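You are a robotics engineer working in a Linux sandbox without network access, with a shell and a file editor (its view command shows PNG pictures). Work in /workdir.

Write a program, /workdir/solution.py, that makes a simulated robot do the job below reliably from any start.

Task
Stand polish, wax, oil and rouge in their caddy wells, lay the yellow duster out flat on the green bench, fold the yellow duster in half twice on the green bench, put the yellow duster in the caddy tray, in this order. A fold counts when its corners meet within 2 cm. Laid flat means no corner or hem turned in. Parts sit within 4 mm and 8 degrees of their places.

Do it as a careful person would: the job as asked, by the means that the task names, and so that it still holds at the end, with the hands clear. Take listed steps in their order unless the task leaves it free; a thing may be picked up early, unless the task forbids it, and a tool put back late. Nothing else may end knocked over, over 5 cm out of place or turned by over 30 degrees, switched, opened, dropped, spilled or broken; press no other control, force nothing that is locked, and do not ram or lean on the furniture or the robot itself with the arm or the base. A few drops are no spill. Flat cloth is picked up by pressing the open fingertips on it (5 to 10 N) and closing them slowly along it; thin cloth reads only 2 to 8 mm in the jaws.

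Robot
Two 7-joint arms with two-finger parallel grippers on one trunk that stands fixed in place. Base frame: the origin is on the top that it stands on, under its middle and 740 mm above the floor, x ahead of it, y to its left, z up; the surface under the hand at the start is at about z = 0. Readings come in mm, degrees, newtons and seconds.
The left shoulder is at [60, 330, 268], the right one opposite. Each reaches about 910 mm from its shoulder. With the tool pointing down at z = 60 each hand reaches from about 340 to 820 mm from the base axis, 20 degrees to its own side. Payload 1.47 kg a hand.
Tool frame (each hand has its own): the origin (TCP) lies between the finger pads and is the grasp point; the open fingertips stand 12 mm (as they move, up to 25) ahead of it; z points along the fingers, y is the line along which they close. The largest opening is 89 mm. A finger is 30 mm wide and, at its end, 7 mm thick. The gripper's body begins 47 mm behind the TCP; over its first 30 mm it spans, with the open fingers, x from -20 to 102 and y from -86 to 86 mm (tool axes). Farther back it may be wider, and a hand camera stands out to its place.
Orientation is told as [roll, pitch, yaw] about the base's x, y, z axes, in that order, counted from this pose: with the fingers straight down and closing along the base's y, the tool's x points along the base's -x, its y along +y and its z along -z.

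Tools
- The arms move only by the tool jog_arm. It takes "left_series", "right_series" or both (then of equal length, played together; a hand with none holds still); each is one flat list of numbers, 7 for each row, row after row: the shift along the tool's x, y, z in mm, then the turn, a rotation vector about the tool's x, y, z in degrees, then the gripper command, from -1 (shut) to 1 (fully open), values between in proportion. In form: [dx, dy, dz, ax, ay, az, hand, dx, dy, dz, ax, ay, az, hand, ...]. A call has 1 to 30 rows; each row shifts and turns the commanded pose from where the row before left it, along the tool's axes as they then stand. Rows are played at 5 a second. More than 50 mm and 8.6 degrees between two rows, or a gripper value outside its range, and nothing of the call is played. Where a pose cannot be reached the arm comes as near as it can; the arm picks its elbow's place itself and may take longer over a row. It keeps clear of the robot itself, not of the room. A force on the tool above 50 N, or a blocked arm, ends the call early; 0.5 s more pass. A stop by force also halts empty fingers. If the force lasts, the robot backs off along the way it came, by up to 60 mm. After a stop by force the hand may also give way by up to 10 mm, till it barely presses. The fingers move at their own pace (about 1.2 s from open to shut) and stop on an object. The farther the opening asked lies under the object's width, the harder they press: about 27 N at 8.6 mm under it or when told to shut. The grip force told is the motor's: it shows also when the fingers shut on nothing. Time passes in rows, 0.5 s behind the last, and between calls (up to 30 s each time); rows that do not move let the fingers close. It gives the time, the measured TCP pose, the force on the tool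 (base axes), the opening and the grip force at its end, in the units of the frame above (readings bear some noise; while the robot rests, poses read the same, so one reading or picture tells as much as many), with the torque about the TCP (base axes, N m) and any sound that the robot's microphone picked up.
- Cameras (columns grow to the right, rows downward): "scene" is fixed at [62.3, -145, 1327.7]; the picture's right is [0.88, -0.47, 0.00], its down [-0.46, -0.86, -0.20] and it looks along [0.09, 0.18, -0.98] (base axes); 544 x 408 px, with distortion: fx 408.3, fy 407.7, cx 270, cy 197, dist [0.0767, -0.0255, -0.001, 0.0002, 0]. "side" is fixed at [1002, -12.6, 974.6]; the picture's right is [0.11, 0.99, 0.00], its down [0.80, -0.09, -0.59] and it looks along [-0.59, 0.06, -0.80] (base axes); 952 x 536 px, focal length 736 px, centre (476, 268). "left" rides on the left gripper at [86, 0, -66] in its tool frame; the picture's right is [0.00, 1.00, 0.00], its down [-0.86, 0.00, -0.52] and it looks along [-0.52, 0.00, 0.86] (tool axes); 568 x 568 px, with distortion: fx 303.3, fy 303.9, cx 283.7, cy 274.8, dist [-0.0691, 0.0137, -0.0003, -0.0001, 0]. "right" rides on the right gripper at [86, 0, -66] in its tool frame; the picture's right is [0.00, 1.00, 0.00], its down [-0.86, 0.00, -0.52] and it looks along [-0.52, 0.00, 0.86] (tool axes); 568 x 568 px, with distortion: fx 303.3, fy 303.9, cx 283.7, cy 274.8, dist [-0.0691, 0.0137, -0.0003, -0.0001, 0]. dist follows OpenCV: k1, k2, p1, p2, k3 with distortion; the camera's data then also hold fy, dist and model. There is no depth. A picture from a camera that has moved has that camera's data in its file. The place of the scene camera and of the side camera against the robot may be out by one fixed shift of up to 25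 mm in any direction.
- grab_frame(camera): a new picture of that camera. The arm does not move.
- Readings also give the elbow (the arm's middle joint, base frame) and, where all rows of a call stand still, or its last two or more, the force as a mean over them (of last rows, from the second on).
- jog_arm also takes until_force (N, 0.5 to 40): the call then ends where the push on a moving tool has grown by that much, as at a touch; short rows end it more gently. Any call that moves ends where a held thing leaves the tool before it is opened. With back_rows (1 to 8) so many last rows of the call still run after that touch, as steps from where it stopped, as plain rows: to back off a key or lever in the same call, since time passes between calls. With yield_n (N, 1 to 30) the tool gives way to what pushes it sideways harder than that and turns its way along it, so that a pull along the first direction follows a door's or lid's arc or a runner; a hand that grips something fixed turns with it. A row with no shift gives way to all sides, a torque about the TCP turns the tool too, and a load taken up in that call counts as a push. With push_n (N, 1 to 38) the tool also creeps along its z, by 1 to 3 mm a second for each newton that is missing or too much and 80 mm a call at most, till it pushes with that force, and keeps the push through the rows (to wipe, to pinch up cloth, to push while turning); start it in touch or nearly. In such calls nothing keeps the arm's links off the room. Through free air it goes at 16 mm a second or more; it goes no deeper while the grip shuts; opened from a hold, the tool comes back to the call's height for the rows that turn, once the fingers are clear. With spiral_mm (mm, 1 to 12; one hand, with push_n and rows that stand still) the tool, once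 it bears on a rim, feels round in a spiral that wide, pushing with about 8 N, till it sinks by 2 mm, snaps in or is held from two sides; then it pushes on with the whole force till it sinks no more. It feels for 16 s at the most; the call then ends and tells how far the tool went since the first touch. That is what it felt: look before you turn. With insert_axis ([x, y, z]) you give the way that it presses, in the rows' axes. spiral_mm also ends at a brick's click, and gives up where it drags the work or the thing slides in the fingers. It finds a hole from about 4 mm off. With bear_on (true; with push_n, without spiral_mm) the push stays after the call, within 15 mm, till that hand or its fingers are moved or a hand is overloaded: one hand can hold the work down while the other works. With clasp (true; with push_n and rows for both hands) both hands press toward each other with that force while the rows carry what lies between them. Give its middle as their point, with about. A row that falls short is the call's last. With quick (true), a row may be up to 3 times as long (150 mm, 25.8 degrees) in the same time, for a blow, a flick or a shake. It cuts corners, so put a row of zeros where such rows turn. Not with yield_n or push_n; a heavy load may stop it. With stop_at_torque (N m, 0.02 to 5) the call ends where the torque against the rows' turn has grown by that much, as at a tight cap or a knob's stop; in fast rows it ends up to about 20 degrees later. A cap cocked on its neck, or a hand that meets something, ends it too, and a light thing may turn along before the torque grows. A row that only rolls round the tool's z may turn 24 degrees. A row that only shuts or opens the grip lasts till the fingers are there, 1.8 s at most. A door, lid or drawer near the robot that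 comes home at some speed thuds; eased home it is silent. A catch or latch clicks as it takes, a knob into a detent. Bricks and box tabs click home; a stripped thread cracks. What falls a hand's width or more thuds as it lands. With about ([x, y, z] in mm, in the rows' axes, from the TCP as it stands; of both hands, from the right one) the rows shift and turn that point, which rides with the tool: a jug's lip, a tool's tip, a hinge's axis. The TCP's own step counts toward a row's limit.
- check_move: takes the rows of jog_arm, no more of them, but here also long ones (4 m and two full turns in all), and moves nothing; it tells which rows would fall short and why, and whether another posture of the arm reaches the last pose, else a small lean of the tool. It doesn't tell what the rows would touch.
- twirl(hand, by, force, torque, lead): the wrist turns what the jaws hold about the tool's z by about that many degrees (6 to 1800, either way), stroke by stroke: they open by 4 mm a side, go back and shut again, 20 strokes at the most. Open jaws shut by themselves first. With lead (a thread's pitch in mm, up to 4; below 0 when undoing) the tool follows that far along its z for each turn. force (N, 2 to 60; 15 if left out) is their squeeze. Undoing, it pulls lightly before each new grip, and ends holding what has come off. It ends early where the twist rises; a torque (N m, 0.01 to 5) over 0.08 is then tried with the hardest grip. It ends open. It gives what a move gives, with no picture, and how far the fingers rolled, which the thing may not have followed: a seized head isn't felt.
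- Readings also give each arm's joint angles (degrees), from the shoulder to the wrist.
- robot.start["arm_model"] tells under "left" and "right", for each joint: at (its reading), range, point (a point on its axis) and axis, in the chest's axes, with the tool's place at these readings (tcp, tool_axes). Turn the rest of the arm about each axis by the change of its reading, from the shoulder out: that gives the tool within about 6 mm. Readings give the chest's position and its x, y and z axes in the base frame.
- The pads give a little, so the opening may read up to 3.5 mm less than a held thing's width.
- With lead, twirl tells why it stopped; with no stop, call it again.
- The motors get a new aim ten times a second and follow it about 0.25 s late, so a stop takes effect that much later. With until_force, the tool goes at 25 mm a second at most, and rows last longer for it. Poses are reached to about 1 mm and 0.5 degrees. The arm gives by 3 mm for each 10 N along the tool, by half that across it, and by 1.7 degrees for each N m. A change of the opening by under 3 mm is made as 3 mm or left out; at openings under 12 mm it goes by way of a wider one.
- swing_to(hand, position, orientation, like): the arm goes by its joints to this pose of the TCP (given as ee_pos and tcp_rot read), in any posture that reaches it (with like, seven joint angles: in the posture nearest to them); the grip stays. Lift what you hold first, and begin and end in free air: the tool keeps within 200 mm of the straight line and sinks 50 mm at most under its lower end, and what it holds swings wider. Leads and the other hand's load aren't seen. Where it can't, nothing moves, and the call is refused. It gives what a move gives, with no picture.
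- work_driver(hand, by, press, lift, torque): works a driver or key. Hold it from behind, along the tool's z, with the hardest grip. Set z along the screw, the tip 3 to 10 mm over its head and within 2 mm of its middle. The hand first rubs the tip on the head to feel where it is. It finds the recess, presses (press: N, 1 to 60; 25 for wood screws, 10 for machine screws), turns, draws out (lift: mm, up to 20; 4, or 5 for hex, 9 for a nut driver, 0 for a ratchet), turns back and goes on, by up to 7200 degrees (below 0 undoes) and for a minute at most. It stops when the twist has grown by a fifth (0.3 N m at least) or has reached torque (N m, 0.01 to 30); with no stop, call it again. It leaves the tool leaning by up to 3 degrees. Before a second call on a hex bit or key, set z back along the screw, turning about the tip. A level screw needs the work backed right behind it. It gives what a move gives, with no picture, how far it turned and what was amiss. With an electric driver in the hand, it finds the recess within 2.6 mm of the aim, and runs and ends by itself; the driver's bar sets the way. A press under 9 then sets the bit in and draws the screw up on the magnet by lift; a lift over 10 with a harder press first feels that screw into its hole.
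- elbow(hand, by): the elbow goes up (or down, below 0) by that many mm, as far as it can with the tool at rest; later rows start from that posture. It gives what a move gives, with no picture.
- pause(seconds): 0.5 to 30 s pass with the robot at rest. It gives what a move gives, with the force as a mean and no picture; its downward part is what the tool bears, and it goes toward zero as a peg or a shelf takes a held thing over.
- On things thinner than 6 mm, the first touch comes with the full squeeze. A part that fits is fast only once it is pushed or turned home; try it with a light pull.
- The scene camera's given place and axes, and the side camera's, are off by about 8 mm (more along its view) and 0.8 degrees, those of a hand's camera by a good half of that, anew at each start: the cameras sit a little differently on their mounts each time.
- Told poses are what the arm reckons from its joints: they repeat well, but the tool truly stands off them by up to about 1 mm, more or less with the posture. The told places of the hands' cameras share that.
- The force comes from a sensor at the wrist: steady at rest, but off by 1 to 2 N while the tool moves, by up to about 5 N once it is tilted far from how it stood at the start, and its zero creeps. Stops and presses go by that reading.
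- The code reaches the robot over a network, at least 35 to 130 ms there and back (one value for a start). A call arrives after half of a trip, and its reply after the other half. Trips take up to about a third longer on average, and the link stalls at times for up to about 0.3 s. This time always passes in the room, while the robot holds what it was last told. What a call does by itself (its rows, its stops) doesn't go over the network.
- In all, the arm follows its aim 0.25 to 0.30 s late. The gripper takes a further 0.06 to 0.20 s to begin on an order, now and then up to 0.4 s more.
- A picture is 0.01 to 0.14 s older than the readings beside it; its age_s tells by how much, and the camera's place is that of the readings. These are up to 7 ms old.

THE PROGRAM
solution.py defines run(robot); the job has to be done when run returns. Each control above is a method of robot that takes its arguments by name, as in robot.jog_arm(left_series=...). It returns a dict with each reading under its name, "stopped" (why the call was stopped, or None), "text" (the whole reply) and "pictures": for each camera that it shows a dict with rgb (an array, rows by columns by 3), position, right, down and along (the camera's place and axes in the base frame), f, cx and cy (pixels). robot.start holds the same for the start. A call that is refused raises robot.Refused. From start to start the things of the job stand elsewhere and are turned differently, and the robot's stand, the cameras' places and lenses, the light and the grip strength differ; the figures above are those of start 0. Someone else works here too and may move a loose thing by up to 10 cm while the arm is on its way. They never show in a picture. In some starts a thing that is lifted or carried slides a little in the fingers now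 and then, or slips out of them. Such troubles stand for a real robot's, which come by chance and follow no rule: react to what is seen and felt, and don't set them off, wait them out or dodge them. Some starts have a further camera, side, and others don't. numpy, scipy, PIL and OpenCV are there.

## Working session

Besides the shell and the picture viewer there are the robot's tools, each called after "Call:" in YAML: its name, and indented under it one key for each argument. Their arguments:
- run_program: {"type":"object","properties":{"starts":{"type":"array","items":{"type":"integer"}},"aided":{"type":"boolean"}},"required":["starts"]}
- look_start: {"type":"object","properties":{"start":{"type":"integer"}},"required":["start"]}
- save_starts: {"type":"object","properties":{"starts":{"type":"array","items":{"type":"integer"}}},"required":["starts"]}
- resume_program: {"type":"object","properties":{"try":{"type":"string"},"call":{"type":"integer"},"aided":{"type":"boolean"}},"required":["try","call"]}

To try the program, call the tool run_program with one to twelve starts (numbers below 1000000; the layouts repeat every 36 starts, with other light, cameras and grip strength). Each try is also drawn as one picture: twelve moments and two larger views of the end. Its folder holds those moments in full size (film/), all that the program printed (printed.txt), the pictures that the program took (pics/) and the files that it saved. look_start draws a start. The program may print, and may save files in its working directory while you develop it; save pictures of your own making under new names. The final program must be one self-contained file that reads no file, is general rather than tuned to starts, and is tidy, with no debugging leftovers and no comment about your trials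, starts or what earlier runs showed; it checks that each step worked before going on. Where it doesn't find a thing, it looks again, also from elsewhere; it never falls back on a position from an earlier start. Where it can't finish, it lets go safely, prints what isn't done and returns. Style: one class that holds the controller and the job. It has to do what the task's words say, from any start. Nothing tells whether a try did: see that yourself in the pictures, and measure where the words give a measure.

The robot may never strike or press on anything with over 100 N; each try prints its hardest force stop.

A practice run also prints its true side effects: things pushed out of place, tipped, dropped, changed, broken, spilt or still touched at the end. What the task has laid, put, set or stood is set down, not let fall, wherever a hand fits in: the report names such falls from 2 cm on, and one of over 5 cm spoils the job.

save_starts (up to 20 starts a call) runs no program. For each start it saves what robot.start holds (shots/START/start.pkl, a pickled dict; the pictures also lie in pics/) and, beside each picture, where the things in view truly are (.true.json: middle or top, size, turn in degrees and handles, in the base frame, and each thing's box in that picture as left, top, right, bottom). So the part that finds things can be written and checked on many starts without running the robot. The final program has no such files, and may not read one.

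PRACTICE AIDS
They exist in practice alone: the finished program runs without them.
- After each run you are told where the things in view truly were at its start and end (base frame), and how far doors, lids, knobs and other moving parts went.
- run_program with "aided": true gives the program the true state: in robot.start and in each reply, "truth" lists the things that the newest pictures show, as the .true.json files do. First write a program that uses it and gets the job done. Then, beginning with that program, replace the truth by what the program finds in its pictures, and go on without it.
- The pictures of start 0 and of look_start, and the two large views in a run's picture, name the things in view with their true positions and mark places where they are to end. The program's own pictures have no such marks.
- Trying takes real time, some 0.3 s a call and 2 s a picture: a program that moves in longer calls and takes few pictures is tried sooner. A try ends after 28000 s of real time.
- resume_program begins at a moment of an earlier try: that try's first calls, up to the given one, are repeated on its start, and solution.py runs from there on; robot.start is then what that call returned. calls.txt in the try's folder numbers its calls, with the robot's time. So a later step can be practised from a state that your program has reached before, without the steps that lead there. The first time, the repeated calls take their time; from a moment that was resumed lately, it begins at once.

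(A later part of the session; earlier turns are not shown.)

```bash
cd /workdir && cat src/b_motion.py src/dev.py src/xb.py src/x8.py src/xr.py src/xs.py src/f_run.py
```

```text
class CaddyJob:
    """The controller of both arms and the job that they do."""

    def __init__(self, robot):
        self.robot = robot
        self.now = dict(robot.start)
        self.grip = {hand: OPEN for hand in HANDS}
        self.mount = np.zeros(6)        # shift and turn of the left camera from its told place
        self.balance = {}               # each camera's gains that give the bench its known colour
        self.meshes = {name: self.mesh(name) for name in PARTS}
        self.caddy = None               # x, y and turn
        self.poses = {}                 # of the parts, as last seen
        self.brink = None               # x of the bench's far edge
        self.scene_brink = None         # the same as the scene camera sees it
        self.board_edge = None          # y up to which the bench is clear
        self.spot = None                # middle of the place for the spread duster
        self.rounds = 70                # tries left for spreading it
        self.untidy = 0.0               # by how much the last fold was worse than wished
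        self.overboard = False          # whether it may hang over the bench's edge
        self.rng = np.random.default_rng(0)

    # ---------------------------------------------------------------- arms

    def call(self, name, **arguments):
        try:
            reply = getattr(self.robot, name)(**arguments)
        except self.robot.Refused as refusal:
            raise Hitch(f"{name} was refused: {refusal}") from None
        self.now.update(reply)
        return reply

    def persist(self, step, *arguments, tries=3):
        """Do a step, beginning it anew after a hitch."""
        for _ in range(tries - 1):
            try:
                return step(*arguments)
            except Hitch as hitch:
                self.note("AGAIN", step.__name__, hitch)
                continue
        return step(*arguments)

    def pos(self, hand):
        return np.array(self.now[hand + "_ee_pos"], float)

    def ori(self, hand):
        return Rotation.from_euler("xyz", self.now[hand + "_tcp_rot"], degrees=True).as_matrix() @ DOWN

    def force(self, hand):
        return np.array(self.now[hand + "_wrist_force"], float)

    def opening(self, hand):
        return self.now[hand + "_opening"]

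    def has_cloth(self, hand):
        return self.grip[hand] == 0 and 1 < self.opening(hand) < 20

    @staticmethod
    def split(axes):
        """An orientation as the swing of the fingers out of the vertical and the yaw."""
        pivot = np.cross(axes[:, 2], UP)
        swing = unit(pivot) * np.degrees(np.arctan2(np.linalg.norm(pivot), -axes[2, 2]))
        return swing, heading((rot(-swing) @ axes @ DOWN)[:, 0])

    @staticmethod
    def arm_shape(hand, point, axes):
        """Azimuth of the arm's plane, angle of the upper arm in it, and distance to the wrist."""
        wrist = point - WRIST_BACK * axes[:, 2] - SHOULDER[hand]
        out = unit(wrist * [1, 1, 0])
        wrist = wrist + WRIST_ASIDE * unit(np.cross(axes[:, 2], np.cross(out, UP)))
        reach = np.linalg.norm(wrist)
        bend = np.arccos(np.clip((UPPER_ARM**2 + reach**2 - FOREARM**2) / (2 * UPPER_ARM * reach), -1, 1))
        return heading(out), np.degrees(bend + np.arctan2(wrist[2], wrist @ out)), reach

    def elbow_lean(self, hand, point, axes):
        """How far back the upper arm may lean; the arm does not always turn fully to the side."""
        wrist = point - WRIST_BACK * axes[:, 2]
        return self.arm_shape(hand, point - [0, 0.4 * (wrist[1] - SHOULDER[hand][1]), 0], axes)[1]

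    def can_reach(self, hand, point, axes):
        point = np.asarray(point, float)
        return self.elbow_lean(hand, point, axes) < ELBOW_LEAN + 3 and REACH[0] < self.arm_shape(hand, point, axes)[2] < REACH[1]

    def off_wall(self, hand, point, axes):
        """The point, moved out from the shoulder until the elbow keeps clear of the wall."""
        point = np.array(point, float)
        out = unit((point - SHOULDER[hand]) * [1, 0.4, 0])
        while self.elbow_lean(hand, point, axes) > ELBOW_LEAN:
            point += 2 * out
        return point

    def roll_at(self, hand, point, axes):
        """About what the last joint reads at this pose."""
        turn = self.split(axes)[1] - self.arm_shape(hand, point, axes)[0]
        return SIDE_OF[hand] * (turn % 360 - 180)

    def leg(self, hand, start, end):
        """The poses between two poses, as a function of the share of the way gone."""
        (swing0, yaw0), (swing1, yaw1) = self.split(start[1]), self.split(end[1])
        rolls = [SIDE_OF[hand] * self.roll_at(hand, *pose) for pose in (start, end)]
        if np.allclose(start[0], self.pos(hand)):
            rolls[0] += 360 * round((SIDE_OF[hand] * self.now[hand + "_joint angles"][6] - rolls[0]) / 360) * (abs(rolls[0]) > 120)
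        azimuth, most = self.arm_shape(hand, *start)[0], max(155, *np.abs(rolls))
        turn = rolls[1] - rolls[0] + self.arm_shape(hand, *end)[0] - azimuth
        slack = [np.linalg.norm(self.off_wall(hand, *pose) - pose[0]) for pose in (start, end)]

        def pose_at(share):
            point, swing = start[0] + share * (end[0] - start[0]), rot(swing0 + share * (swing1 - swing0))
            roll = rolls[0] + share * turn - self.arm_shape(hand, point, swing @ DOWN)[0] + azimuth
            axes = swing @ rot([0, 0, yaw0 + share * turn + np.clip(roll, -most, most) - roll]) @ DOWN
            push = self.off_wall(hand, point, axes) - point
            needed = np.linalg.norm(push) - np.interp(share, (0, 1), slack)
            return point + unit(push) * max(needed, 0), axes

        return pose_at, np.linalg.norm(end[0] - start[0]), np.hypot(turn, np.linalg.norm(swing1 - swing0))

    def rows_for(self, paths, step):
        """Rows for jog_arm, the waypoint that each leads to, and where they end.

        A path is a list of (point, axes, opening, least number of rows); None keeps what there is.
        """
        state = {hand: (self.pos(hand), self.ori(hand), self.grip[hand]) for hand in paths}
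        rows, leads = {hand: [] for hand in paths}, []
        for index, stage in enumerate(zip(*paths.values())):
            legs, count = {}, 1
            for hand, waypoint in zip(paths, stage):
                *goal, least = (*waypoint, None, None, None)[:4]
                goal = [old if new is None else np.asarray(new, float) for old, new in zip(state[hand], goal)]
                pose_at, length, angle = self.leg(hand, state[hand][:2], goal[:2])
                count = max(count, least or 1, int(np.ceil(length / step)), int(np.ceil(angle / 7.5)))
                legs[hand] = pose_at, state[hand][2] if least else goal[2], goal[2]
                state[hand] = goal
            while True:
                shares = np.linspace(0, 1, count + 1)
                poses = {hand: [pose_at(share) for share in shares] for hand, (pose_at, _, _) in legs.items()}
                if all(np.linalg.norm(b[0] - a[0]) < 49 and np.trace(a[1].T @ b[1]) > 1 + 2 * np.cos(np.radians(8.4))
                       for way in poses.values() for a, b in zip(way, way[1:])):
                    break
                count += 1
            leads += [index] * count
            for hand, way in poses.items():
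                for (p0, r0), (p1, r1), width in zip(way, way[1:], np.interp(shares[1:], (0, 1), legs[hand][1:])):
                    turn = Rotation.from_matrix(r0.T @ r1).as_rotvec(degrees=True)
                    rows[hand].append([*(r0.T @ (p1 - p0)), *turn, np.clip(2 * width / OPEN - 1, -1, 1)])
        return rows, leads, state

    def move(self, paths, step=40.0, **options):
        """Play the paths together. With options, returns why the call stopped, if it did."""
        rows, leads, ends = self.rows_for(paths, step)
        for first in range(0, len(leads), 30):
            series = {hand + "_series": np.ravel(rows[hand][first:first + 30]).tolist() for hand in paths}
            stopped = self.call("jog_arm", **series, **options)["stopped"]
            if stopped:
                break
        if stopped and "left the tool" in stopped:
            # Cloth that only settles in the jaws is told of in the same words.
            pinching = [hand for hand in paths if self.grip[hand] == 0]
            if not pinching or not all(map(self.has_cloth, pinching)):
                raise Hitch(stopped)
            row = re.search(r"row (\d+)", stopped)
            index = leads[min(first + (int(row[1]) - 1 if row else 30), len(leads) - 1)]
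            self.note("settled", stopped[:40], [self.opening(hand) for hand in paths])
            return self.move({hand: path[index:] for hand, path in paths.items()}, step, **options)
        if stopped and (not options or "limit" in stopped or "blocked" in stopped):
            raise Hitch(stopped)
        for hand, (point, _, width) in ends.items():
            self.grip[hand] = float(width)
            if not options and np.linalg.norm(self.pos(hand) - point) > 12:
                raise Hitch(f"the {hand} hand fell short")
        return stopped

    def go(self, hand, *waypoints, **options):
        return self.move({hand: waypoints}, **options)

    def straighten(self, hand):
        """Bring the elbow back over the line from the shoulder to the wrist."""
        azimuth = self.arm_shape(hand, self.pos(hand), self.ori(hand))[0]
        if abs(self.now[hand + "_joint angles"][0] + SIDE_OF[hand] * azimuth) > 30:
            self.call("elbow", hand=hand, by=150)

    def untangle(self, hand):
        """Swing an arm whose shoulder or wrist has turned over back into its usual posture."""
        joints = self.now[hand + "_joint angles"]
        if abs(joints[2]) > 95 or abs(joints[4]) > 110 or joints[5] < 0:
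            self.note("untangle", hand, joints)
            self.go(hand, ([*self.pos(hand)[:2], max(self.pos(hand)[2], 300)],), yield_n=30)
            self.call("swing_to", hand=hand, position=self.park(hand)[0], orientation=[0, 0, 180], like=USUAL_JOINTS)

    @staticmethod
    def viewpoint(eye, target, yaw):
        """Tool pose that puts the camera at eye, the part of its picture above the fingers on target."""
        along = unit(np.subtract(target, eye))
        right = np.r_[across(toward(yaw)), 0]
        right = unit(right - along * (right @ along))
        axes = np.column_stack([np.cross(right, along), right, along]) @ rot([0, 12, 0])
        return eye - axes @ CAMERA, axes

    def park(self, hand):
        point = [370, 330, 300] if hand == "left" else [370, -430, 260]
        return point, tool(180), OPEN



import time, pickle, json
class Dev(CaddyJob):
    def __init__(self, robot):
        super().__init__(robot); self.n = 0; self.t0 = time.time(); self.tag = ""
        for h in HANDS:
            o = self.opening(h); self.grip[h] = OPEN if o > 80 else 0 if o < 15 else o
    def call(self, name, **kw):
        r = super().call(name, **kw); self.n += 1
        if name == "grab_frame":
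            cam = kw["camera"]; d = dict(r["pictures"][cam])
            d.update(tag=self.tag, cam=cam, truth=r.get("truth"), n=self.n, mount=self.mount, caddy=self.caddy, spot=self.spot, now={k: v for k, v in self.now.items() if k.startswith(("left", "right"))})
            d["rgb"] = cv2.imencode(".png", d["rgb"][..., ::-1])[1].tobytes()
            pickle.dump(d, open("p%03d_%s_%s.pkl" % (self.n, cam, self.tag), "wb"))
        elif name != "check_move":
            print(self.n, r["t"], name, r["stopped"], *[(self.now[h + "_ee_pos"], self.now[h + "_joint angles"], self.now[h + "_elbow"], self.now[h + "_opening"], self.now[h + "_wrist_force"]) for h in HANDS], file=open("moves.txt", "a"))
            for h in HANDS:
                if r[h + "_elbow"][0] < -100: self.note("ELBOW", h, r[h + "_elbow"], self.pos(h))
        return r
    def note(self, *a):
        f = lambda x: np.round(x, 1).tolist() if isinstance(x, (np.ndarray, float, np.floating)) else [f(y) for y in x] if isinstance(x, (list, tuple)) else {k: f(v) for k, v in x.items()} if isinstance(x, dict) else x
        print("[%d %.0fs %.0fr]" % (self.n, self.now["t"], time.time() - self.t0), *[f(x) for x in a], file=open("log.txt", "a"))
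    def mark(self, tag): self.tag = tag
    def tr(self, name):
        for t in self.now.get("truth") or []:
            if name in t["name"]: return t
    def snap(self, cam, tag):
        self.tag = tag
        try: self.call("grab_frame", camera=cam)
        except Hitch: return
        t = self.tr("duster")
        if t: self.note("snap", tag, np.array(t["own_corners"]).astype(int), t["top_z"], t["lies_open"])
FULL = dict(polish='brass polish bottle', wax='wax tin', oil='small oil bottle', rouge='red rouge bar')
class TimeUp(Exception): pass
class X(Dev):
    limit = 2100
    def mark(self, tag):
        self.tag = tag
        if tag == "look" and time.time() - self.t0 > self.limit: raise TimeUp
    def picture(self, camera="left"):
        v = Dev.picture(self, camera); key = self.tag.split("_")[0]
        if key in FULL:
            t = self.tr(FULL[key])
            if t: self.note("PART", self.tag, t["centre"], t["yaw"], t["tilt"])
        elif key not in ("survey", "obl") and self.tr("duster"):
            t = self.tr("duster"); c = np.array(t["own_corners"])
            self.note("TRUE", self.tag, c.astype(int), t["top_z"], 100 * t["lies_open"], "max", np.linalg.norm(c - c[:, None], axis=2).max())
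        return v
    def f2(self):
        v = self.v["f2"]; v = v if isinstance(v, tuple) else v.pop(0) if self.v.get("seq") else v[self.rng.integers(len(v))]
        self.note("F2", v); return v
    def check_fold(self, place, folds, loose, floor=0.0):
        try: return Dev.check_fold(self, place, folds, loose, floor)
        except Hitch as e:
            t = self.tr("duster"); c = np.array(t["own_corners"]) if t else None
            if folds == 2 and not floor and t and np.linalg.norm(c - c[:, None], axis=2).max() < 22 and hasattr(self, "last"):
                self.note("HITCH", "ignored", e); return self.last
            raise
    def quadrangle(self, ring):
        r = Dev.quadrangle(ring); self.last = r[0]; return r
def run(robot):
    j = X(robot); j.rng = rng = np.random.default_rng(int(robot.start["pictures"]["left"]["rgb"].sum())); j.limit = 2600
    j.v = dict(f2=((50, 70), 12, (2, 5), 17))
    try: j.note("MISSING", j.persist(j.fill_wells))
    except Hitch as e: j.note("FAILED", e)
    try:
        while True:
            j.rounds = 70
            try: j.see_to_duster(); j.note("STOWED")
            except Hitch as e: j.note("FAILED", e); break
            if time.time() - j.t0 > 2000: break
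    except TimeUp: pass
def run(robot):
    import os
    j = X(robot); j.rng = rng = np.random.default_rng(int.from_bytes(os.urandom(4), "little"))
    key = min(STATES, key=lambda k: abs(k[3] - robot.start["t"]) + np.abs(np.subtract(k[:3], robot.start["left_joint angles"][:3])).sum())
    tag, mount, caddy, spot, _ = STATES[key]
    j.mount, j.caddy, j.spot = map(np.array, (mount, caddy, spot)); j.brink, j.board_edge = j.spot + [179, 200]; j.splay = 0
    j.v = dict(f2=((50, 70), 12, (2, 5), 17), stop=0)
    try:
        q = open("/workdir/exp/queue.txt").read().splitlines(); j.v.update(eval("dict(%s)" % q[0])); open("/workdir/exp/queue.txt", "w").write("\n".join(q[1:]))
    except Exception as e: j.note("no queue", e)
    j.note("VARIANT", j.v)
    view = j.develop(dict(robot.start["pictures"]["left"], opening=88))
    corners = j.quadrangle(j.outline(view, 4 if tag == "fold1" else 8))[0]
    try:
        corners = getattr(j, j.v.get("mode", "fold_again"))(corners) if tag == "fold1" else corners
        if not j.v["stop"]: j.stow(corners); j.note("STOWED")
    except Hitch as e: j.note("CYCLE HITCH", e)
STATES = {(58.3, -2.4, -3.3, 546): ('fold1', [-4.64, 4.22, 5.01, -0.04, 0.07, 0.44], [399.9, 350.7, -0.0], [418.0, -81.0], [568.0, -81.0, 7.0]), (69.3, -2.6, -13.9, 722): ('fold1', [4.4, 1.64, -1.05, -0.2, -0.06, 0.36], [400.8, 349.9, 0.1], [418.0, -81.0], [568.0, -84.0, 2.0]), (158.1, 15.4, -110.5, 765): ('fold2', [4.4, 1.64, -1.05, -0.2, -0.06, 0.36], [400.8, 349.9, 0.1], [418.0, -81.0], [596.0, 6.0, -5.0]), (59.6, -2.7, -4.4, 764): ('fold1', [-3.49, 3.2, 9.9, 0.2, 0.24, 0.24], [388.1, 341.1, 2.3], [416.0, -81.0], [567.0, -78.0, 2.0]), (70.8, -5.3, -18.2, 804): ('fold2', [-3.49, 3.2, 9.9, 0.2, 0.24, 0.24], [388.1, 341.1, 2.3], [416.0, -81.0], [561.0, 60.0, 2.0]), (63.8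, -2.1, -8.2, 430): ('fold1', [3.02, 0.11, 17.03, 0.3, -0.28, 0.84], [399.9, 350.8, -0.2], [417.0, -82.0], [568.0, -83.0, 2.0]), (87.1, -5.9, -34.2, 474): ('fold2', [3.02, 0.11, 17.03, 0.3, -0.28, 0.84], [399.9, 350.8, -0.2], [417.0, -82.0], [552.0, 77.0, 2.0]), (56.3, 5.9, 2.1, 632): ('fold1', [-2.69, -2.56, 0.36, 0.28, 0.25, 0.5], [401.2, 300.4, 0.1], [419.0, -132.0], [570.0, -132.0, 2.0]), (94.4, 3.7, -39.8, 684): ('fold2', [-2.69, -2.56, 0.36, 0.28, 0.25, 0.5], [401.2, 300.4, 0.1], [419.0, -132.0], [597.0, -44.0, -2.0]), (63.3, -1.9, -8.1, 577): ('fold1', [-0.76, 2.03, 3.36, -0.1, -0.17, -0.09], [390.6, 340.2, -0.4], [417.0, -82.0], [567.0, -81.0, 4.0]), (57.0, -2.8, -1.9, 983): ('fold1', [-5.51, -0.04, -0.32, 0.01, -0.33, -0.35], [401.0, 373.1, 3.0], [418.0, -80.0], [568.0, -83.0, 2.0]), (78.1, -5.4, -25.7, 1025): ('fold2', [-5.51, -0.04, -0.32, 0.01, -0.33, -0.35], [401.0, 373.1, 3.0], [418.0, -80.0], [564.0, 63.0, 5.0]), (54.5, -1.9, 0.5, 526): ('fold1', [5.58, -5.81, -4.34, -0.49, 0.66, -0.27], [401.8, 350.3, -0.2], [419.0, -82.0], [568.0, -79.0, 2.0]), (75.1, -4.9, -22.9, 569): ('fold2', [5.58, -5.81, -4.34, -0.49, 0.66, -0.27], [401.8, 350.3, -0.2], [419.0, -82.0], [566.0, 57.0, 3.0]), (56.9, 5.7, 1.5, 653): ('fold1', [1.41, -3.3, 1.98, -0.33, -0.2, 0.36], [399.2, 301.1, -0.1], [417.0, -131.0], [566.0, -136.0, 5.0]), (99.4, 3.2, -44.5, 696): ('fold2', [1.41, -3.3, 1.98, -0.33, -0.2, 0.36], [399.2, 301.1, -0.1], [417.0, -131.0], [590.0, -40.0, 10.0]), (69.3, -2.6, -13.7, 783): ('fold1', [0.66, 7.92, 0.14, -0.03, 0.38, -0.03], [401.2, 348.4, 0.5], [418.0, -80.0], [565.0, -78.0, 3.0]), (156.6, 16.4, -109.2, 50): ('fold2', [3.02, 0.11, 17.03, 0.3, -0.28, 0.84], [399.9, 350.8, -0.2], [417.0, -82.0], [578.0, 4.0, 2.0]), (175.4, 8.9, -125.7, 43): ('fold2', [3.02, 0.11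, 17.03, 0.3, -0.28, 0.84], [399.9, 350.8, -0.2], [417.0, -82.0], [553.0, 63.0, 2.0]), (-3.3, -11.0, 49.7, 35): ('fold2', [3.02, 0.11, 17.03, 0.3, -0.28, 0.84], [399.9, 350.8, -0.2], [417.0, -82.0], [563.0, 78.0, 6.0]), (-2.5, -10.5, 49.0, 32): ('fold2', [3.02, 0.11, 17.03, 0.3, -0.28, 0.84], [399.9, 350.8, -0.2], [417.0, -82.0], [540.0, 40.0, 10.0]), (157.7, 16.6, -110.1, 43): ('fold2', [3.02, 0.11, 17.03, 0.3, -0.28, 0.84], [399.9, 350.8, -0.2], [417.0, -82.0], [569.0, 64.0, 3.0]), (170.7, 10.2, -121.2, 43): ('fold2', [3.02, 0.11, 17.03, 0.3, -0.28, 0.84], [399.9, 350.8, -0.2], [417.0, -82.0], [553.0, 68.0, 2.0]), (156.8, 16.4, -109.3, 43): ('fold2', [3.02, 0.11, 17.03, 0.3, -0.28, 0.84], [399.9, 350.8, -0.2], [417.0, -82.0], [555.0, 64.0, 2.0])}


def run(robot):
    undone = CaddyJob(robot).work()
    print("Not done: " + "; ".join(undone) if undone else "The job is done.")
```

```bash
cd /workdir && for s in 73 76 82 83 84 87 88 89 90 91; do echo "=== $s"; grep -nE "FLAT|TRUE (fold|turned|stowed)|snap|folded|CYCLE|STOWED|pinched.*left.*right|HITCH" runs/056_start$s/log.txt | awk '/FLAT/{p=1} p{print} /CYCLE|STOWED/{p=0}' | cut -c1-230 | grep -v "snap hung\|snap over"; done | head -230
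```

```text
=== 73
150:[252 571s 1711r] FLAT
151:[257 584s 1752r] pinched [['left', [423.6, 59.4, 26.4], [-1.4, 0.9, 9.6], 2.4], ['right', [426.4, -244.7, 26.3], [-0.6, 0.6, 8.0], 2.4]]
154:[265 601s 1841r] TRUE fold1 [[567, -248, 7], [570, 87, 3], [569, 88, 1], [567, -249, 1]] 9.0 50.0 max 337.0
155:[265 601s 1841r] folded [[400.4, -250.0], [567.2, -251.3], [569.8, 85.9], [401.4, 86.0]] excess [1.9, 3.4, 6.0, 7.2] blunt 2.9 wavy 4.3 rough 1.7999999523162842
157:[277 626s 1932r] TRUE turned [[624, 84, 0], [289, 87, 2], [288, 86, 1], [622, 83, -12]] 7.0 52.0 max 336.0
159:[280 640s 1959r] CYCLE HITCH a hand met something at the bench's edge
=== 76
154:[277 640s 2027r] FLAT
155:[282 656s 2067r] pinched [['left', [422.9, 18.6, 26.5], [-1.7, -0.2, 10.0], 8.4], ['right', [425.3, -285.0, 26.1], [-0.8, 0.1, 8.1], 2.7]]
158:[290 674s 2127r] TRUE fold1 [[570, -301, 1], [567, -294, 3], [571, 39, 7], [571, 37, 1]] 10.0 52.0 max 340.1
159:[290 674s 2127r] folded [[400.3, -297.0], [569.0, -300.1], [570.9, 38.1], [405.1, 36.0]] excess [0.9, 3.7, 3.0, 8.2] blunt 2.6 wavy 6.9 rough 2.5
161:[302 699s 2199r] TRUE turned [[617, 36, -22], [616, 29, -15], [291, 34, 8], [292, 35, 1]] 9.0 51.0 max 327.4
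163:[305 711s 2224r] CYCLE HITCH a hand met something at the bench's edge
175:[333 774s 2409r] FLAT
176:[338 790s 2451r] pinched [['left', [423.4, 15.0, 26.4], [-0.9, -0.6, 9.2], 2.7], ['right', [422.9, -287.0, 26.2], [-1.3, 0.3, 11.0], 2.7]]
179:[347 808s 2508r] TRUE fold1 [[569, 36, 2], [561, 27, 16], [571, -302, 5], [570, -302, 3]] 16.0 50.0 max 338.0
180:[347 808s 2508r] folded [[402.6, -298.9], [569.0, -299.7], [569.3, 35.1], [401.9, 32.7]] excess [1.5, 2.5, 1.6, 4.9] blunt 2.9 wavy 6.8 rough 2.4000000953674316
182:[360 834s 2577r] TRUE turned [[293, 35, 1], [302, 28, 16], [622, 35, -19], [622, 35, -20]] 16.0 50.0 max 329.7
184:[363 847s 2604r] snap under [[293, 35, 1], [302, 28, 16], [629, 31, 21], [628, 30, 19]] 21.0 0.5
185:[364 849s 2614r] pinched [['left', [621.9, 19.8, 14.0], [0.5, -3.3, 3.6], 3.1], ['right', [621.6, -113.3, 14.4], [-1.4, 1.1, 5.9], 3.1]]
186:[365 849s 2616r] snap clamped [[293, 35, 1], [302, 28, 16], [630, 32, 22], [629, 31, 20]] 22.0 0.5
189:[369 856s 2658r] snap laid [[262, 38, 1], [269, 28, 17], [320, 16, 56], [319, 12, 57]] 57.0 0.2
190:[370 856s 2660r] snap laid [[262, 38, 1], [269, 28, 17], [320, 16, 57], [319, 12, 57]] 57.0 0.2
191:[373 864s 2687r] TRUE fold2 [[262, 38, 1], [269, 31, 15], [275, 30, 6], [279, 29, 18]] 27.0 26.0 max 25.7
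192:[373 864s 2687r] folded [[257.2, -128.2], [419.8, -132.1], [426.8, 34.8], [264.3, 38.3]] excess [-2.4, -2.4, 1.7, 2.1] blunt 4.1 wavy 2.7 rough 12.0
193:[373 864s 2687r] CYCLE HITCH the duster's corners do not meet
=== 82
134:[226 513s 1587r] FLAT
135:[231 529s 1636r] pinched [['left', [427.3, 71.3, 26.2], [-1.0, 0.2, 7.2], 2.9], ['right', [423.4, -232.9, 26.3], [-0.4, 1.6, 8.8], 2.9]]
138:[239 546s 1703r] TRUE fold1 [[568, -251, 3], [568, -249, 1], [568, 85, 1], [569, 84, 5]] 7.0 49.0 max 336.0
139:[239 546s 1703r] folded [[398.8, -249.9], [566.6, -250.7], [567.9, 84.1], [400.9, 86.4]] excess [2.1, 2.8, 4.9, 6.3] blunt 2.6 wavy 5.3 rough 1.899999976158142
141:[251 569s 1797r] TRUE turned [[619, 82, -8], [617, 81, -12], [292, 87, 1], [286, 68, 5]] 23.0 51.0 max 333.5
143:[260 587s 1847r] TRUE turned [[619, 87, -12], [616, 86, -16], [295, 84, 1], [290, 65, 5]] 16.0 50.0 max 330.2
145:[263 599s 1874r] snap under [[623, 84, 20], [623, 83, 18], [295, 84, 1], [290, 65, 5]] 20.0 0.5
146:[264 602s 1887r] pinched [['left', [621.8, 67.9, 14.8], [-0.5, -2.7, 5.7], 3.2], ['right', [622.3, -65.1, 12.7], [0.8, 3.8, 3.4], 3.2]]
147:[265 602s 1889r] snap clamped [[622, 84, 23], [623, 82, 21], [295, 84, 1], [290, 65, 5]] 23.0 0.5
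150:[269 608s 1935r] snap laid [[320, 70, 55], [318, 65, 56], [280, 86, 1], [273, 73, 4]] 56.0 0.2
151:[270 608s 1937r] snap laid [[320, 70, 55], [318, 65, 56], [280, 86, 1], [273, 73, 4]] 56.0 0.2
152:[274 618s 1961r] TRUE fold2 [[258, 92, 1], [261, 89, 4], [279, 87, 1], [272, 73, 2]] 21.0 27.0 max 23.6
153:[274 618s 1961r] folded [[246.2, -72.1], [420.6, -84.2], [427.0, 89.4], [261.9, 90.9]] excess [-1.2, 0.0, 8.6, 9.8] blunt 2.0 wavy 4.8 rough 4.599999904632568
155:[288 644s 2034r] snap slid [[624, 52, -6], [622, 49, 0], [619, 31, -8], [607, 37, 1]] 20.0 0.3
156:[292 658s 2058r] CYCLE HITCH a hand met something at the bench's edge
=== 83
120:[196 454s 1224r] FLAT
121:[201 472s 1286r] pinched [['left', [425.0, 69.4, 26.4], [-0.9, 0.2, 7.9], 2.9], ['right', [423.7, -234.3, 26.6], [0.5, -0.3, 8.8], 2.9]]
124:[209 488s 1362r] TRUE fold1 [[570, -251, 1], [568, -248, 3], [570, 88, 2], [569, 85, 1]] 7.0 51.0 max 339.0
125:[209 488s 1363r] folded [[401.7, -247.7], [569.9, -247.8], [569.6, 88.1], [402.8, 87.0]] excess [1.7, 3.2, 4.7, 6.0] blunt 1.8 wavy 5.8 rough 1.5
126:[219 510s 1440r] TRUE turned [[624, 85, -19], [623, 84, -14], [293, 86, 3], [296, 84, 1]] 6.0 51.0 max 331.7
128:[222 523s 1469r] CYCLE HITCH a hand met something at the bench's edge
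156:[284 674s 2016r] FLAT
157:[289 691s 2064r] pinched [['left', [426.4, 69.8, 26.3], [-1.6, 0.7, 9.1], 2.9], ['right', [426.8, -233.3, 26.7], [-0.8, 0.2, 8.8], 2.3]]
160:[297 708s 2129r] TRUE fold1 [[571, 87, 2], [570, 86, 1], [570, -250, 1], [570, -248, 3]] 6.0 51.0 max 337.0
161:[297 708s 2129r] folded [[401.5, -247.7], [569.9, -248.1], [570.1, 86.8], [403.0, 86.0]] excess [2.1, 3.4, 3.7, 4.9] blunt 2.0 wavy 6.0 rough 2.0999999046325684
163:[310 734s 2201r] TRUE turned [[294, 89, 2], [295, 88, 1], [619, 86, -22], [624, 88, -14]] 6.0 52.0 max 330.4
165:[314 748s 2225r] snap under [[294, 89, 2], [295, 88, 1], [626, 83, 19], [625, 84, 23]] 23.0 0.5
166:[315 750s 2235r] pinched [['left', [622.3, 67.2, 15.5], [-1.4, -2.6, 6.2], 2.9], ['right', [623.3, -63.7, 13.8], [0.6, 3.1, 3.5], 3.2]]
167:[316 750s 2237r] snap clamped [[294, 89, 2], [295, 88, 1], [627, 81, 22], [626, 83, 25]] 25.0 0.5
170:[320 757s 2279r] snap laid [[280, 89, 2], [281, 88, 1], [319, 68, 58], [322, 74, 56]] 58.0 0.2
171:[321 757s 2280r] snap laid [[280, 89, 2], [281, 88, 1], [319, 68, 58], [322, 74, 56]] 58.0 0.2
172:[324 765s 2301r] TRUE fold2 [[280, 89, 3], [281, 88, 1], [287, 91, 6], [287, 94, 4]] 19.0 26.0 max 9.0
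173:[324 765s 2301r] folded [[283.1, -75.6], [446.0, -74.2], [447.6, 96.6], [282.6, 94.0]] excess [-2.1, -0.0, 4.6, 5.7] blunt 5.2 wavy 3.5 rough 2.4000000953674316
175:[339 793s 2380r] snap slid [[618, 53, -8], [616, 51, -9], [622, 45, 0], [625, 46, -3]] 17.0 0.3
176:[343 806s 2402r] snap under [[619, 48, 20], [618, 47, 17], [622, 43, 20], [625, 43, 19]] 20.0 0.3
178:[345 808s 2413r] snap clamped [[622, 49, 22], [621, 46, 19], [624, 44, 22], [627, 44, 21]] 22.0 0.3
181:[351 823s 2500r] snap laid [[488, 304, 62], [486, 301, 61], [485, 304, 61], [483, 301, 62]] 62.0 0.2
182:[354 832s 2519r] TRUE stowed [[512, 280, 16], [511, 277, 15], [503, 283, 21], [506, 280, 19]] 32.0 26.0 max 11.7
183:[354 832s 2519r] folded [[350.9, 278.7], [511.8, 280.0], [515.6, 445.3], [351.1, 448.6]] excess [-4.1, -0.5, 0.3, 4.9] blunt 2.8 wavy 2.9 rough 2.0
184:[354 832s 2519r] STOWED
=== 84
169:[322 731s 2605r] FLAT
170:[327 744s 2641r] pinched [['left', [424.8, 69.2, 26.1], [-1.0, -0.6, 9.8], 2.3], ['right', [423.3, -232.2, 26.2], [-1.9, -0.4, 10.9], 2.9]]
173:[335 762s 2709r] TRUE fold1 [[571, 87, 2], [569, 81, 3], [567, -252, 6], [569, -249, 1]] 12.0 51.0 max 339.0
174:[335 762s 2709r] folded [[400.9, -247.6], [567.5, -250.4], [569.6, 85.5], [402.2, 85.7]] excess [1.6, 2.4, 3.3, 5.9] blunt 1.8 wavy 6.4 rough 4.300000190734863
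175:[346 784s 2769r] TRUE turned [[293, 87, 2], [299, 85, 3], [625, 85, -14], [610, 83, -21]] 8.0 51.0 max 332.4
177:[349 796s 2792r] snap under [[293, 87, 2], [299, 85, 3], [628, 83, 21], [625, 83, 18]] 23.0 0.5
178:[350 798s 2803r] pinched [['left', [622.2, 69.8, 14.0], [-0.1, -1.8, 5.4], 3.2], ['right', [622.0, -63.2, 13.4], [-1.0, 2.4, 3.4], 3.2]]
179:[351 798s 2805r] snap clamped [[293, 87, 2], [299, 85, 3], [630, 82, 21], [626, 83, 20]] 21.0 0.5
182:[355 805s 2844r] snap laid [[285, 87, 2], [290, 84, 3], [318, 66, 54], [319, 65, 54]] 54.0 0.2
183:[356 805s 2846r] snap laid [[285, 86, 2], [290, 84, 3], [318, 66, 54], [319, 65, 54]] 54.0 0.2
184:[360 814s 2869r] TRUE fold2 [[284, 87, 2], [290, 84, 4], [282, 83, 17], [291, 77, 26]] 26.0 24.0 max 26.9
185:[360 814s 2870r] folded [[276.8, -80.8], [433.5, -76.4], [435.0, 93.1], [285.2, 88.3]] excess [-15.1, -8.2, 4.3, 4.4] blunt 2.3 wavy 7.6 rough 4.900000095367432
187:[373 841s 2936r] snap slid [[617, 53, -10], [619, 47, -4], [623, 52, 7], [620, 41, 19]] 24.0 0.2
188:[376 852s 2962r] snap under [[618, 47, 20], [618, 44, 20], [613, 41, 33], [614, 27, 37]] 37.0 0.2
190:[378 854s 2975r] snap clamped [[620, 49, 20], [619, 46, 20], [621, 47, 23], [621, 39, 21]] 23.0 0.2
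191:[378 854s 2975r] CYCLE HITCH the jaws do not hold the duster's layers evenly
=== 87
146:[232 521s 1336r] FLAT
147:[237 534s 1369r] pinched [['left', [425.0, 74.1, 25.9], [-0.4, 0.3, 9.6], 2.3], ['right', [423.5, -228.7, 26.4], [-2.3, -1.0, 11.2], 2.3]]
150:[245 552s 1451r] TRUE fold1 [[568, -249, 4], [567, 84, 1], [567, 88, 2], [568, -247, 5]] 8.0 50.0 max 337.0
151:[245 552s 1451r] folded [[401.4, -248.6], [567.4, -249.0], [564.9, 85.6], [399.1, 84.4]] excess [0.8, 1.0, 3.0, 4.6] blunt 2.5 wavy 4.3 rough 3.200000047683716
153:[257 576s 1538r] TRUE turned [[625, 85, -13], [295, 88, 1], [292, 89, 2], [623, 86, -9]] 8.0 52.0 max 333.4
155:[260 590s 1567r] CYCLE HITCH a hand met something at the bench's edge
200:[356 833s 2507r] FLAT
201:[361 845s 2533r] pinched [['left', [423.9, 67.2, 25.9], [-0.6, 0.5, 9.1], 2.3], ['right', [423.8, -234.5, 26.6], [1.0, -0.4, 9.0], 2.3]]
204:[369 862s 2601r] TRUE fold1 [[570, 87, 1], [569, -249, 1], [569, -252, 3], [570, 84, 3]] 7.0 50.0 max 339.0
205:[369 862s 2601r] folded [[400.4, -248.5], [565.5, -250.5], [566.8, 85.5], [402.3, 82.9]] excess [-0.5, 0.1, 1.4, 6.0] blunt 0.9 wavy 6.0 rough 2.0
207:[382 889s 2696r] TRUE turned [[289, 88, 1], [619, 86, -14], [621, 87, -13], [292, 89, 3]] 8.0 51.0 max 332.3
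209:[386 904s 2725r] CYCLE HITCH a hand met something at the bench's edge
=== 88
137:[241 521s 1648r] FLAT
138:[246 537s 1700r] pinched [['left', [423.5, 70.7, 26.3], [-1.1, -0.6, 8.6], 2.8], ['right', [424.5, -230.3, 26.4], [-1.0, -1.2, 8.5], 2.8]]
141:[254 552s 1768r] TRUE fold1 [[566, -249, 1], [567, -247, 5], [568, 88, 9], [568, 87, 7]] 11.0 51.0 max 337.1
142:[254 552s 1768r] folded [[400.4, -246.7], [568.1, -248.3], [568.3, 89.0], [401.3, 86.4]] excess [2.0, 2.7, 3.1, 7.3] blunt 3.3 wavy 7.1 rough 2.200000047683716
144:[266 576s 1852r] TRUE turned [[619, 80, -13], [619, 82, -2], [284, 74, 4], [295, 88, 11]] 13.0 52.0 max 335.5
146:[275 591s 1884r] TRUE turned [[619, 83, -18], [621, 86, -7], [288, 71, 4], [299, 85, 11]] 15.0 51.0 max 333.5
148:[278 604s 1913r] snap under [[628, 82, 11], [622, 84, 14], [288, 71, 4], [299, 85, 11]] 24.0 0.5
149:[279 607s 1923r] pinched [['left', [622.2, 81.0, 15.6], [-3.3, -3.0, 7.0], 2.8], ['right', [622.4, -51.3, 14.4], [-0.7, 2.1, 3.7], 2.8]]
150:[280 607s 1925r] snap clamped [[629, 80, 15], [623, 83, 17], [288, 71, 5], [299, 85, 11]] 27.0 0.5
153:[284 613s 1961r] snap laid [[307, 54, 49], [312, 63, 45], [255, 73, 6], [267, 86, 11]] 62.0 0.3
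154:[285 613s 1963r] snap laid [[307, 54, 49], [312, 63, 45], [255, 73, 6], [267, 86, 11]] 62.0 0.3
155:[289 622s 1987r] TRUE fold2 [[277, 71, 13], [282, 77, 8], [254, 73, 6], [266, 87, 11]] 34.0 27.0 max 28.4
156:[289 622s 1988r] folded [[258.9, -82.6], [422.9, -80.6], [430.1, 86.3], [256.0, 87.9]] excess [-1.0, 2.1, 5.5, 9.1] blunt 9.7 wavy 9.1 rough 9.800000190734863
157:[289 622s 1988r] CYCLE HITCH the duster's corners do not meet
=== 89
149:[253 609s 1847r] FLAT
150:[259 628s 1897r] pinched [['left', [422.6, 66.6, 26.2], [-1.5, 0.2, 8.9], 7.9], ['right', [423.3, -236.9, 26.4], [-1.5, 0.3, 9.0], 7.9]]
153:[267 645s 1962r] TRUE fold1 [[568, -250, 1], [568, -250, 3], [572, 86, 2], [572, 85, 1]] 9.0 51.0 max 336.0
154:[267 645s 1963r] folded [[400.7, -247.9], [567.2, -250.1], [568.4, 88.8], [404.0, 83.7]] excess [-0.5, 1.5, 1.6, 8.9] blunt 3.6 wavy 7.2 rough 2.0999999046325684
156:[278 671s 2037r] TRUE turned [[620, 84, -18], [625, 85, -10], [293, 86, 2], [295, 87, 1]] 7.0 51.0 max 332.2
158:[281 684s 2064r] CYCLE HITCH a hand met something at the bench's edge
175:[320 778s 2347r] FLAT
176:[325 801s 2407r] pinched [['left', [423.0, 74.4, 25.9], [-0.9, 0.4, 9.8], 2.5], ['right', [423.9, -229.7, 25.9], [-2.2, 1.5, 9.1], 6.1]]
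179:[334 819s 2467r] TRUE fold1 [[567, 87, 1], [566, 83, 3], [567, -252, 10], [570, -251, 1]] 10.0 50.0 max 339.1
180:[334 819s 2467r] folded [[401.9, -249.2], [569.5, -251.7], [567.0, 88.0], [399.8, 85.0]] excess [2.2, 2.6, 4.2, 9.7] blunt 3.6 wavy 5.3 rough 2.9000000953674316
182:[348 846s 2537r] TRUE turned [[290, 90, 1], [285, 67, 4], [622, 79, 3], [621, 80, -9]] 23.0 52.0 max 337.2
184:[359 865s 2577r] TRUE turned [[295, 87, 1], [291, 68, 5], [624, 85, -7], [620, 86, -18]] 17.0 51.0 max 333.6
186:[363 880s 2605r] CYCLE HITCH a hand met something at the bench's edge
=== 90
127:[227 518s 1699r] FLAT
128:[232 530s 1736r] pinched [['left', [424.1, 73.0, 26.4], [0.0, 0.4, 9.5], 2.4], ['right', [424.9, -230.1, 26.2], [-2.1, -0.3, 11.4], 2.4]]
131:[240 547s 1813r] TRUE fold1 [[567, -237, 5], [565, -235, 6], [563, 95, 3], [546, 96, 1]] 23.0 50.0 max 333.7
132:[240 547s 1814r] folded [[400.7, -240.5], [567.4, -234.8], [563.4, 96.3], [398.9, 91.6]] excess [-0.4, 1.9, 1.1, 2.2] blunt 3.2 wavy 9.5 rough 1.7999999523162842
134:[252 571s 1886r] TRUE turned [[618, 85, -21], [618, 84, -17], [296, 86, 3], [294, 69, 1]] 17.0 49.0 max 325.1
136:[255 584s 1909r] snap under [[628, 81, 17], [626, 80, 18], [296, 86, 3], [294, 69, 1]] 23.0 0.5
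137:[256 586s 1919r] pinched [['left', [623.0, 77.3, 14.9], [-1.2, -0.6, 7.2], 2.9], ['right', [623.4, -56.1, 14.6], [-0.9, 2.6, 4.6], 2.9]]
138:[257 586s 1920r] snap clamped [[628, 82, 17], [627, 82, 18], [296, 86, 3], [294, 69, 1]] 26.0 0.5
141:[261 593s 1964r] snap laid [[322, 62, 52], [323, 66, 48], [273, 91, 2], [270, 74, 1]] 61.0 0.2
142:[262 593s 1966r] snap laid [[322, 62, 52], [323, 66, 48], [273, 91, 2], [270, 74, 1]] 61.0 0.2
143:[266 602s 1989r] TRUE fold2 [[291, 77, 14], [294, 79, 10], [273, 91, 1], [270, 74, 1]] 33.0 27.0 max 26.2
144:[266 602s 1989r] folded [[269.1, -78.5], [427.4, -80.4], [438.2, 89.4], [273.4, 91.5]] excess [-6.8, -0.2, 5.1, 5.1] blunt 4.1 wavy 6.7 rough 12.0
145:[266 602s 1989r] CYCLE HITCH the duster's corners do not meet
=== 91
146:[229 512s 1353r] FLAT
147:[235 526s 1395r] pinched [['left', [429.5, 64.7, 26.7], [-0.9, -0.5, 7.9], 2.4], ['right', [422.4, -234.6, 26.3], [-0.7, -0.4, 8.9], 2.4]]
150:[243 543s 1465r] TRUE fold1 [[570, 88, 1], [567, 80, 3], [572, -252, 2], [572, -249, 1]] 11.0 52.0 max 340.0
151:[243 543s 1465r] folded [[406.2, -247.3], [573.1, -251.7], [570.2, 86.3], [403.6, 85.0]] excess [1.6, 1.9, 2.3, 8.0] blunt 2.9 wavy 7.1 rough 1.7999999523162842
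153:[254 567s 1545r] TRUE turned [[294, 86, 1], [302, 83, 3], [626, 84, -16], [622, 83, -20]] 11.0 51.0 max 332.4
155:[257 580s 1574r] snap under [[294, 86, 1], [302, 83, 3], [631, 81, 21], [628, 81, 19]] 21.0 0.5
156:[258 582s 1585r] pinched [['left', [624.2, 64.5, 15.7], [-1.4, -2.7, 5.1], 2.8], ['right', [624.2, -67.0, 13.2], [1.3, 4.9, 5.2], 3.2]]
157:[259 582s 1587r] snap clamped [[294, 86, 1], [302, 83, 3], [631, 79, 24], [628, 78, 22]] 24.0 0.5
160:[263 589s 1631r] snap laid [[275, 84, 1], [282, 82, 3], [322, 67, 58], [321, 63, 57]] 58.0 0.3
161:[264 589s 1634r] snap laid [[275, 84, 1], [282, 82, 3], [322, 67, 58], [321, 63, 57]] 58.0 0.3
162:[268 599s 1659r] TRUE fold2 [[274, 85, 1], [282, 82, 3], [284, 91, 4], [290, 88, 9]] 18.0 27.0 max 18.1
163:[268 599s 1659r] folded [[280.6, -82.1], [443.1, -75.9], [442.6, 95.0], [277.4, 90.4]] excess [-2.4, 0.3, 5.9, 7.5] blunt 9.1 wavy 8.0 rough 6.400000095367432
164:[268 599s 1659r] HITCH ignored the duster's corners do not meet
167:[282 627s 1752r] snap slid [[618, 56, -4], [616, 48, -2], [624, 46, -3], [624, 40, 6]] 17.0 0.3
168:[286 640s 1783r] snap under [[615, 53, 20], [614, 46, 18], [624, 43, 20], [621, 37, 21]] 21.0 0.3
170:[288 642s 1801r] snap clamped [[618, 54, 22], [618, 47, 20], [626, 45, 22], [624, 40, 20]] 22.0 0.3
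173:[294 657s 1904r] snap laid [[493, 304, 62], [490, 306, 57], [485, 301, 60], [482, 302, 56]] 62.0 0.2
174:[297 666s 1925r] TRUE stowed [[517, 278, 15], [512, 285, 17], [507, 280, 21], [500, 283, 24]] 35.0 27.0 max 19.9
175:[297 666s 1925r] folded [[352.3, 274.9], [517.9, 281.8], [520.1, 433.4], [354.0, 447.4]] excess [-13.4, 0.8, 1.7, 7.5] blunt 2.0 wavy 7.7 rough 3.200000047683716
176:[297 666s 1925r] STOWED
```

```bash
cd /workdir && for s in 76 82 83 84 88 90 91; do echo "=== $s"; grep -E "snap (clamped|over|laid)|TRUE fold2|settled" runs/056_start$s/log.txt | cut -c1-200 | tail -9; done; ls runs/056_start82 | tail -40; for s in 73 76 82 83 87 89; do grep -E "pushed|push on|grown|touch" runs/056_start$s/moves.txt | tail -4 | cut -c1-520; done | tail -30
```

```text
=== 76
[365 849s 2616r] snap clamped [[293, 35, 1], [302, 28, 16], [630, 32, 22], [629, 31, 20]] 22.0 0.5
[367 853s 2640r] snap over [[286, 35, 1], [294, 28, 16], [467, 21, 136], [467, 18, 136]] 136.0 0.3
[369 856s 2658r] snap laid [[262, 38, 1], [269, 28, 17], [320, 16, 56], [319, 12, 57]] 57.0 0.2
[370 856s 2660r] snap laid [[262, 38, 1], [269, 28, 17], [320, 16, 57], [319, 12, 57]] 57.0 0.2
[373 864s 2687r] TRUE fold2 [[262, 38, 1], [269, 31, 15], [275, 30, 6], [279, 29, 18]] 27.0 26.0 max 25.7
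=== 82
[265 602s 1889r] snap clamped [[622, 84, 23], [623, 82, 21], [295, 84, 1], [290, 65, 5]] 23.0 0.5
[267 605s 1914r] snap over [[465, 75, 134], [464, 71, 135], [295, 84, 1], [290, 65, 5]] 135.0 0.3
[269 608s 1935r] snap laid [[320, 70, 55], [318, 65, 56], [280, 86, 1], [273, 73, 4]] 56.0 0.2
[270 608s 1937r] snap laid [[320, 70, 55], [318, 65, 56], [280, 86, 1], [273, 73, 4]] 56.0 0.2
[274 618s 1961r] TRUE fold2 [[258, 92, 1], [261, 89, 4], [279, 87, 1], [272, 73, 2]] 21.0 27.0 max 23.6
=== 83
[316 750s 2237r] snap clamped [[294, 89, 2], [295, 88, 1], [627, 81, 22], [626, 83, 25]] 25.0 0.5
[318 754s 2261r] snap over [[283, 89, 2], [285, 88, 1], [466, 70, 137], [467, 75, 135]] 137.0 0.3
[320 757s 2279r] snap laid [[280, 89, 2], [281, 88, 1], [319, 68, 58], [322, 74, 56]] 58.0 0.2
[321 757s 2280r] snap laid [[280, 89, 2], [281, 88, 1], [319, 68, 58], [322, 74, 56]] 58.0 0.2
[324 765s 2301r] TRUE fold2 [[280, 89, 3], [281, 88, 1], [287, 91, 6], [287, 94, 4]] 19.0 26.0 max 9.0
[345 808s 2413r] snap clamped [[622, 49, 22], [621, 46, 19], [624, 44, 22], [627, 44, 21]] 22.0 0.3
[351 823s 2500r] snap laid [[488, 304, 62], [486, 301, 61], [485, 304, 61], [483, 301, 62]] 62.0 0.2
=== 84
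[351 798s 2805r] snap clamped [[293, 87, 2], [299, 85, 3], [630, 82, 21], [626, 83, 20]] 21.0 0.5
[353 802s 2829r] snap over [[293, 87, 1], [298, 85, 3], [465, 71, 137], [466, 70, 136]] 137.0 0.3
[355 805s 2844r] snap laid [[285, 87, 2], [290, 84, 3], [318, 66, 54], [319, 65, 54]] 54.0 0.2
[356 805s 2846r] snap laid [[285, 86, 2], [290, 84, 3], [318, 66, 54], [319, 65, 54]] 54.0 0.2
[360 814s 2869r] TRUE fold2 [[284, 87, 2], [290, 84, 4], [282, 83, 17], [291, 77, 26]] 26.0 24.0 max 26.9
[378 854s 2975r] snap clamped [[620, 49, 20], [619, 46, 20], [621, 47, 23], [621, 39, 21]] 23.0 0.2
=== 88
[280 607s 1925r] snap clamped [[629, 80, 15], [623, 83, 17], [288, 71, 5], [299, 85, 11]] 27.0 0.5
[282 610s 1945r] snap over [[457, 61, 136], [459, 70, 130], [275, 70, 4], [285, 84, 11]] 136.0 0.3
[284 613s 1961r] snap laid [[307, 54, 49], [312, 63, 45], [255, 73, 6], [267, 86, 11]] 62.0 0.3
[285 613s 1963r] snap laid [[307, 54, 49], [312, 63, 45], [255, 73, 6], [267, 86, 11]] 62.0 0.3
[289 622s 1987r] TRUE fold2 [[277, 71, 13], [282, 77, 8], [254, 73, 6], [266, 87, 11]] 34.0 27.0 max 28.4
=== 90
[257 586s 1920r] snap clamped [[628, 82, 17], [627, 82, 18], [296, 86, 3], [294, 69, 1]] 26.0 0.5
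[259 590s 1945r] snap over [[467, 66, 130], [467, 69, 125], [286, 86, 2], [284, 69, 1]] 130.0 0.3
[261 593s 1964r] snap laid [[322, 62, 52], [323, 66, 48], [273, 91, 2], [270, 74, 1]] 61.0 0.2
[262 593s 1966r] snap laid [[322, 62, 52], [323, 66, 48], [273, 91, 2], [270, 74, 1]] 61.0 0.2
[266 602s 1989r] TRUE fold2 [[291, 77, 14], [294, 79, 10], [273, 91, 1], [270, 74, 1]] 33.0 27.0 max 26.2
=== 91
[259 582s 1587r] snap clamped [[294, 86, 1], [302, 83, 3], [631, 79, 24], [628, 78, 22]] 24.0 0.5
[261 586s 1614r] snap over [[285, 85, 1], [293, 82, 3], [468, 70, 138], [468, 67, 138]] 138.0 0.3
[263 589s 1631r] snap laid [[275, 84, 1], [282, 82, 3], [322, 67, 58], [321, 63, 57]] 58.0 0.3
[264 589s 1634r] snap laid [[275, 84, 1], [282, 82, 3], [322, 67, 58], [321, 63, 57]] 58.0 0.3
[268 599s 1659r] TRUE fold2 [[274, 85, 1], [282, 82, 3], [284, 91, 4], [290, 88, 9]] 18.0 27.0 max 18.1
[288 642s 1801r] snap clamped [[618, 54, 22], [618, 47, 20], [626, 45, 22], [624, 40, 20]] 22.0 0.3
[294 657s 1904r] snap laid [[493, 304, 62], [490, 306, 57], [485, 301, 60], [482, 302, 56]] 62.0 0.2
p102_left_rouge_held.pkl
p108_left_survey.pkl
p110_left_survey.pkl
p112_left_survey.pkl
p114_scene_bench.pkl
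p116_left_bench.pkl
p118_left_look.pkl
p131_left_look.pkl
p139_left_hauled.pkl
p151_scene_trail.pkl
p156_left_look.pkl
p165_left_hauled.pkl
p179_left_look.pkl
p190_scene_trail.pkl
p195_left_look.pkl
p203_left_hauled.pkl
p214_scene_trail.pkl
p218_left_look.pkl
p226_left_hauled.pkl
p235_side_hung.pkl
p239_left_fold1.pkl
p251_left_turned.pkl
p260_left_turned.pkl
p263_left_under.pkl
p265_left_clamped.pkl
p267_side_over.pkl
p269_side_laid.pkl
p270_left_laid.pkl
p274_left_fold2.pkl
p276_left_survey.pkl
p278_left_survey.pkl
p280_left_survey.pkl
p288_left_slid.pkl
p297_left_look.pkl
p311_left_look.pkl
p327_left_look.pkl
p341_left_look.pkl
pics
printed.txt
solution.py
```

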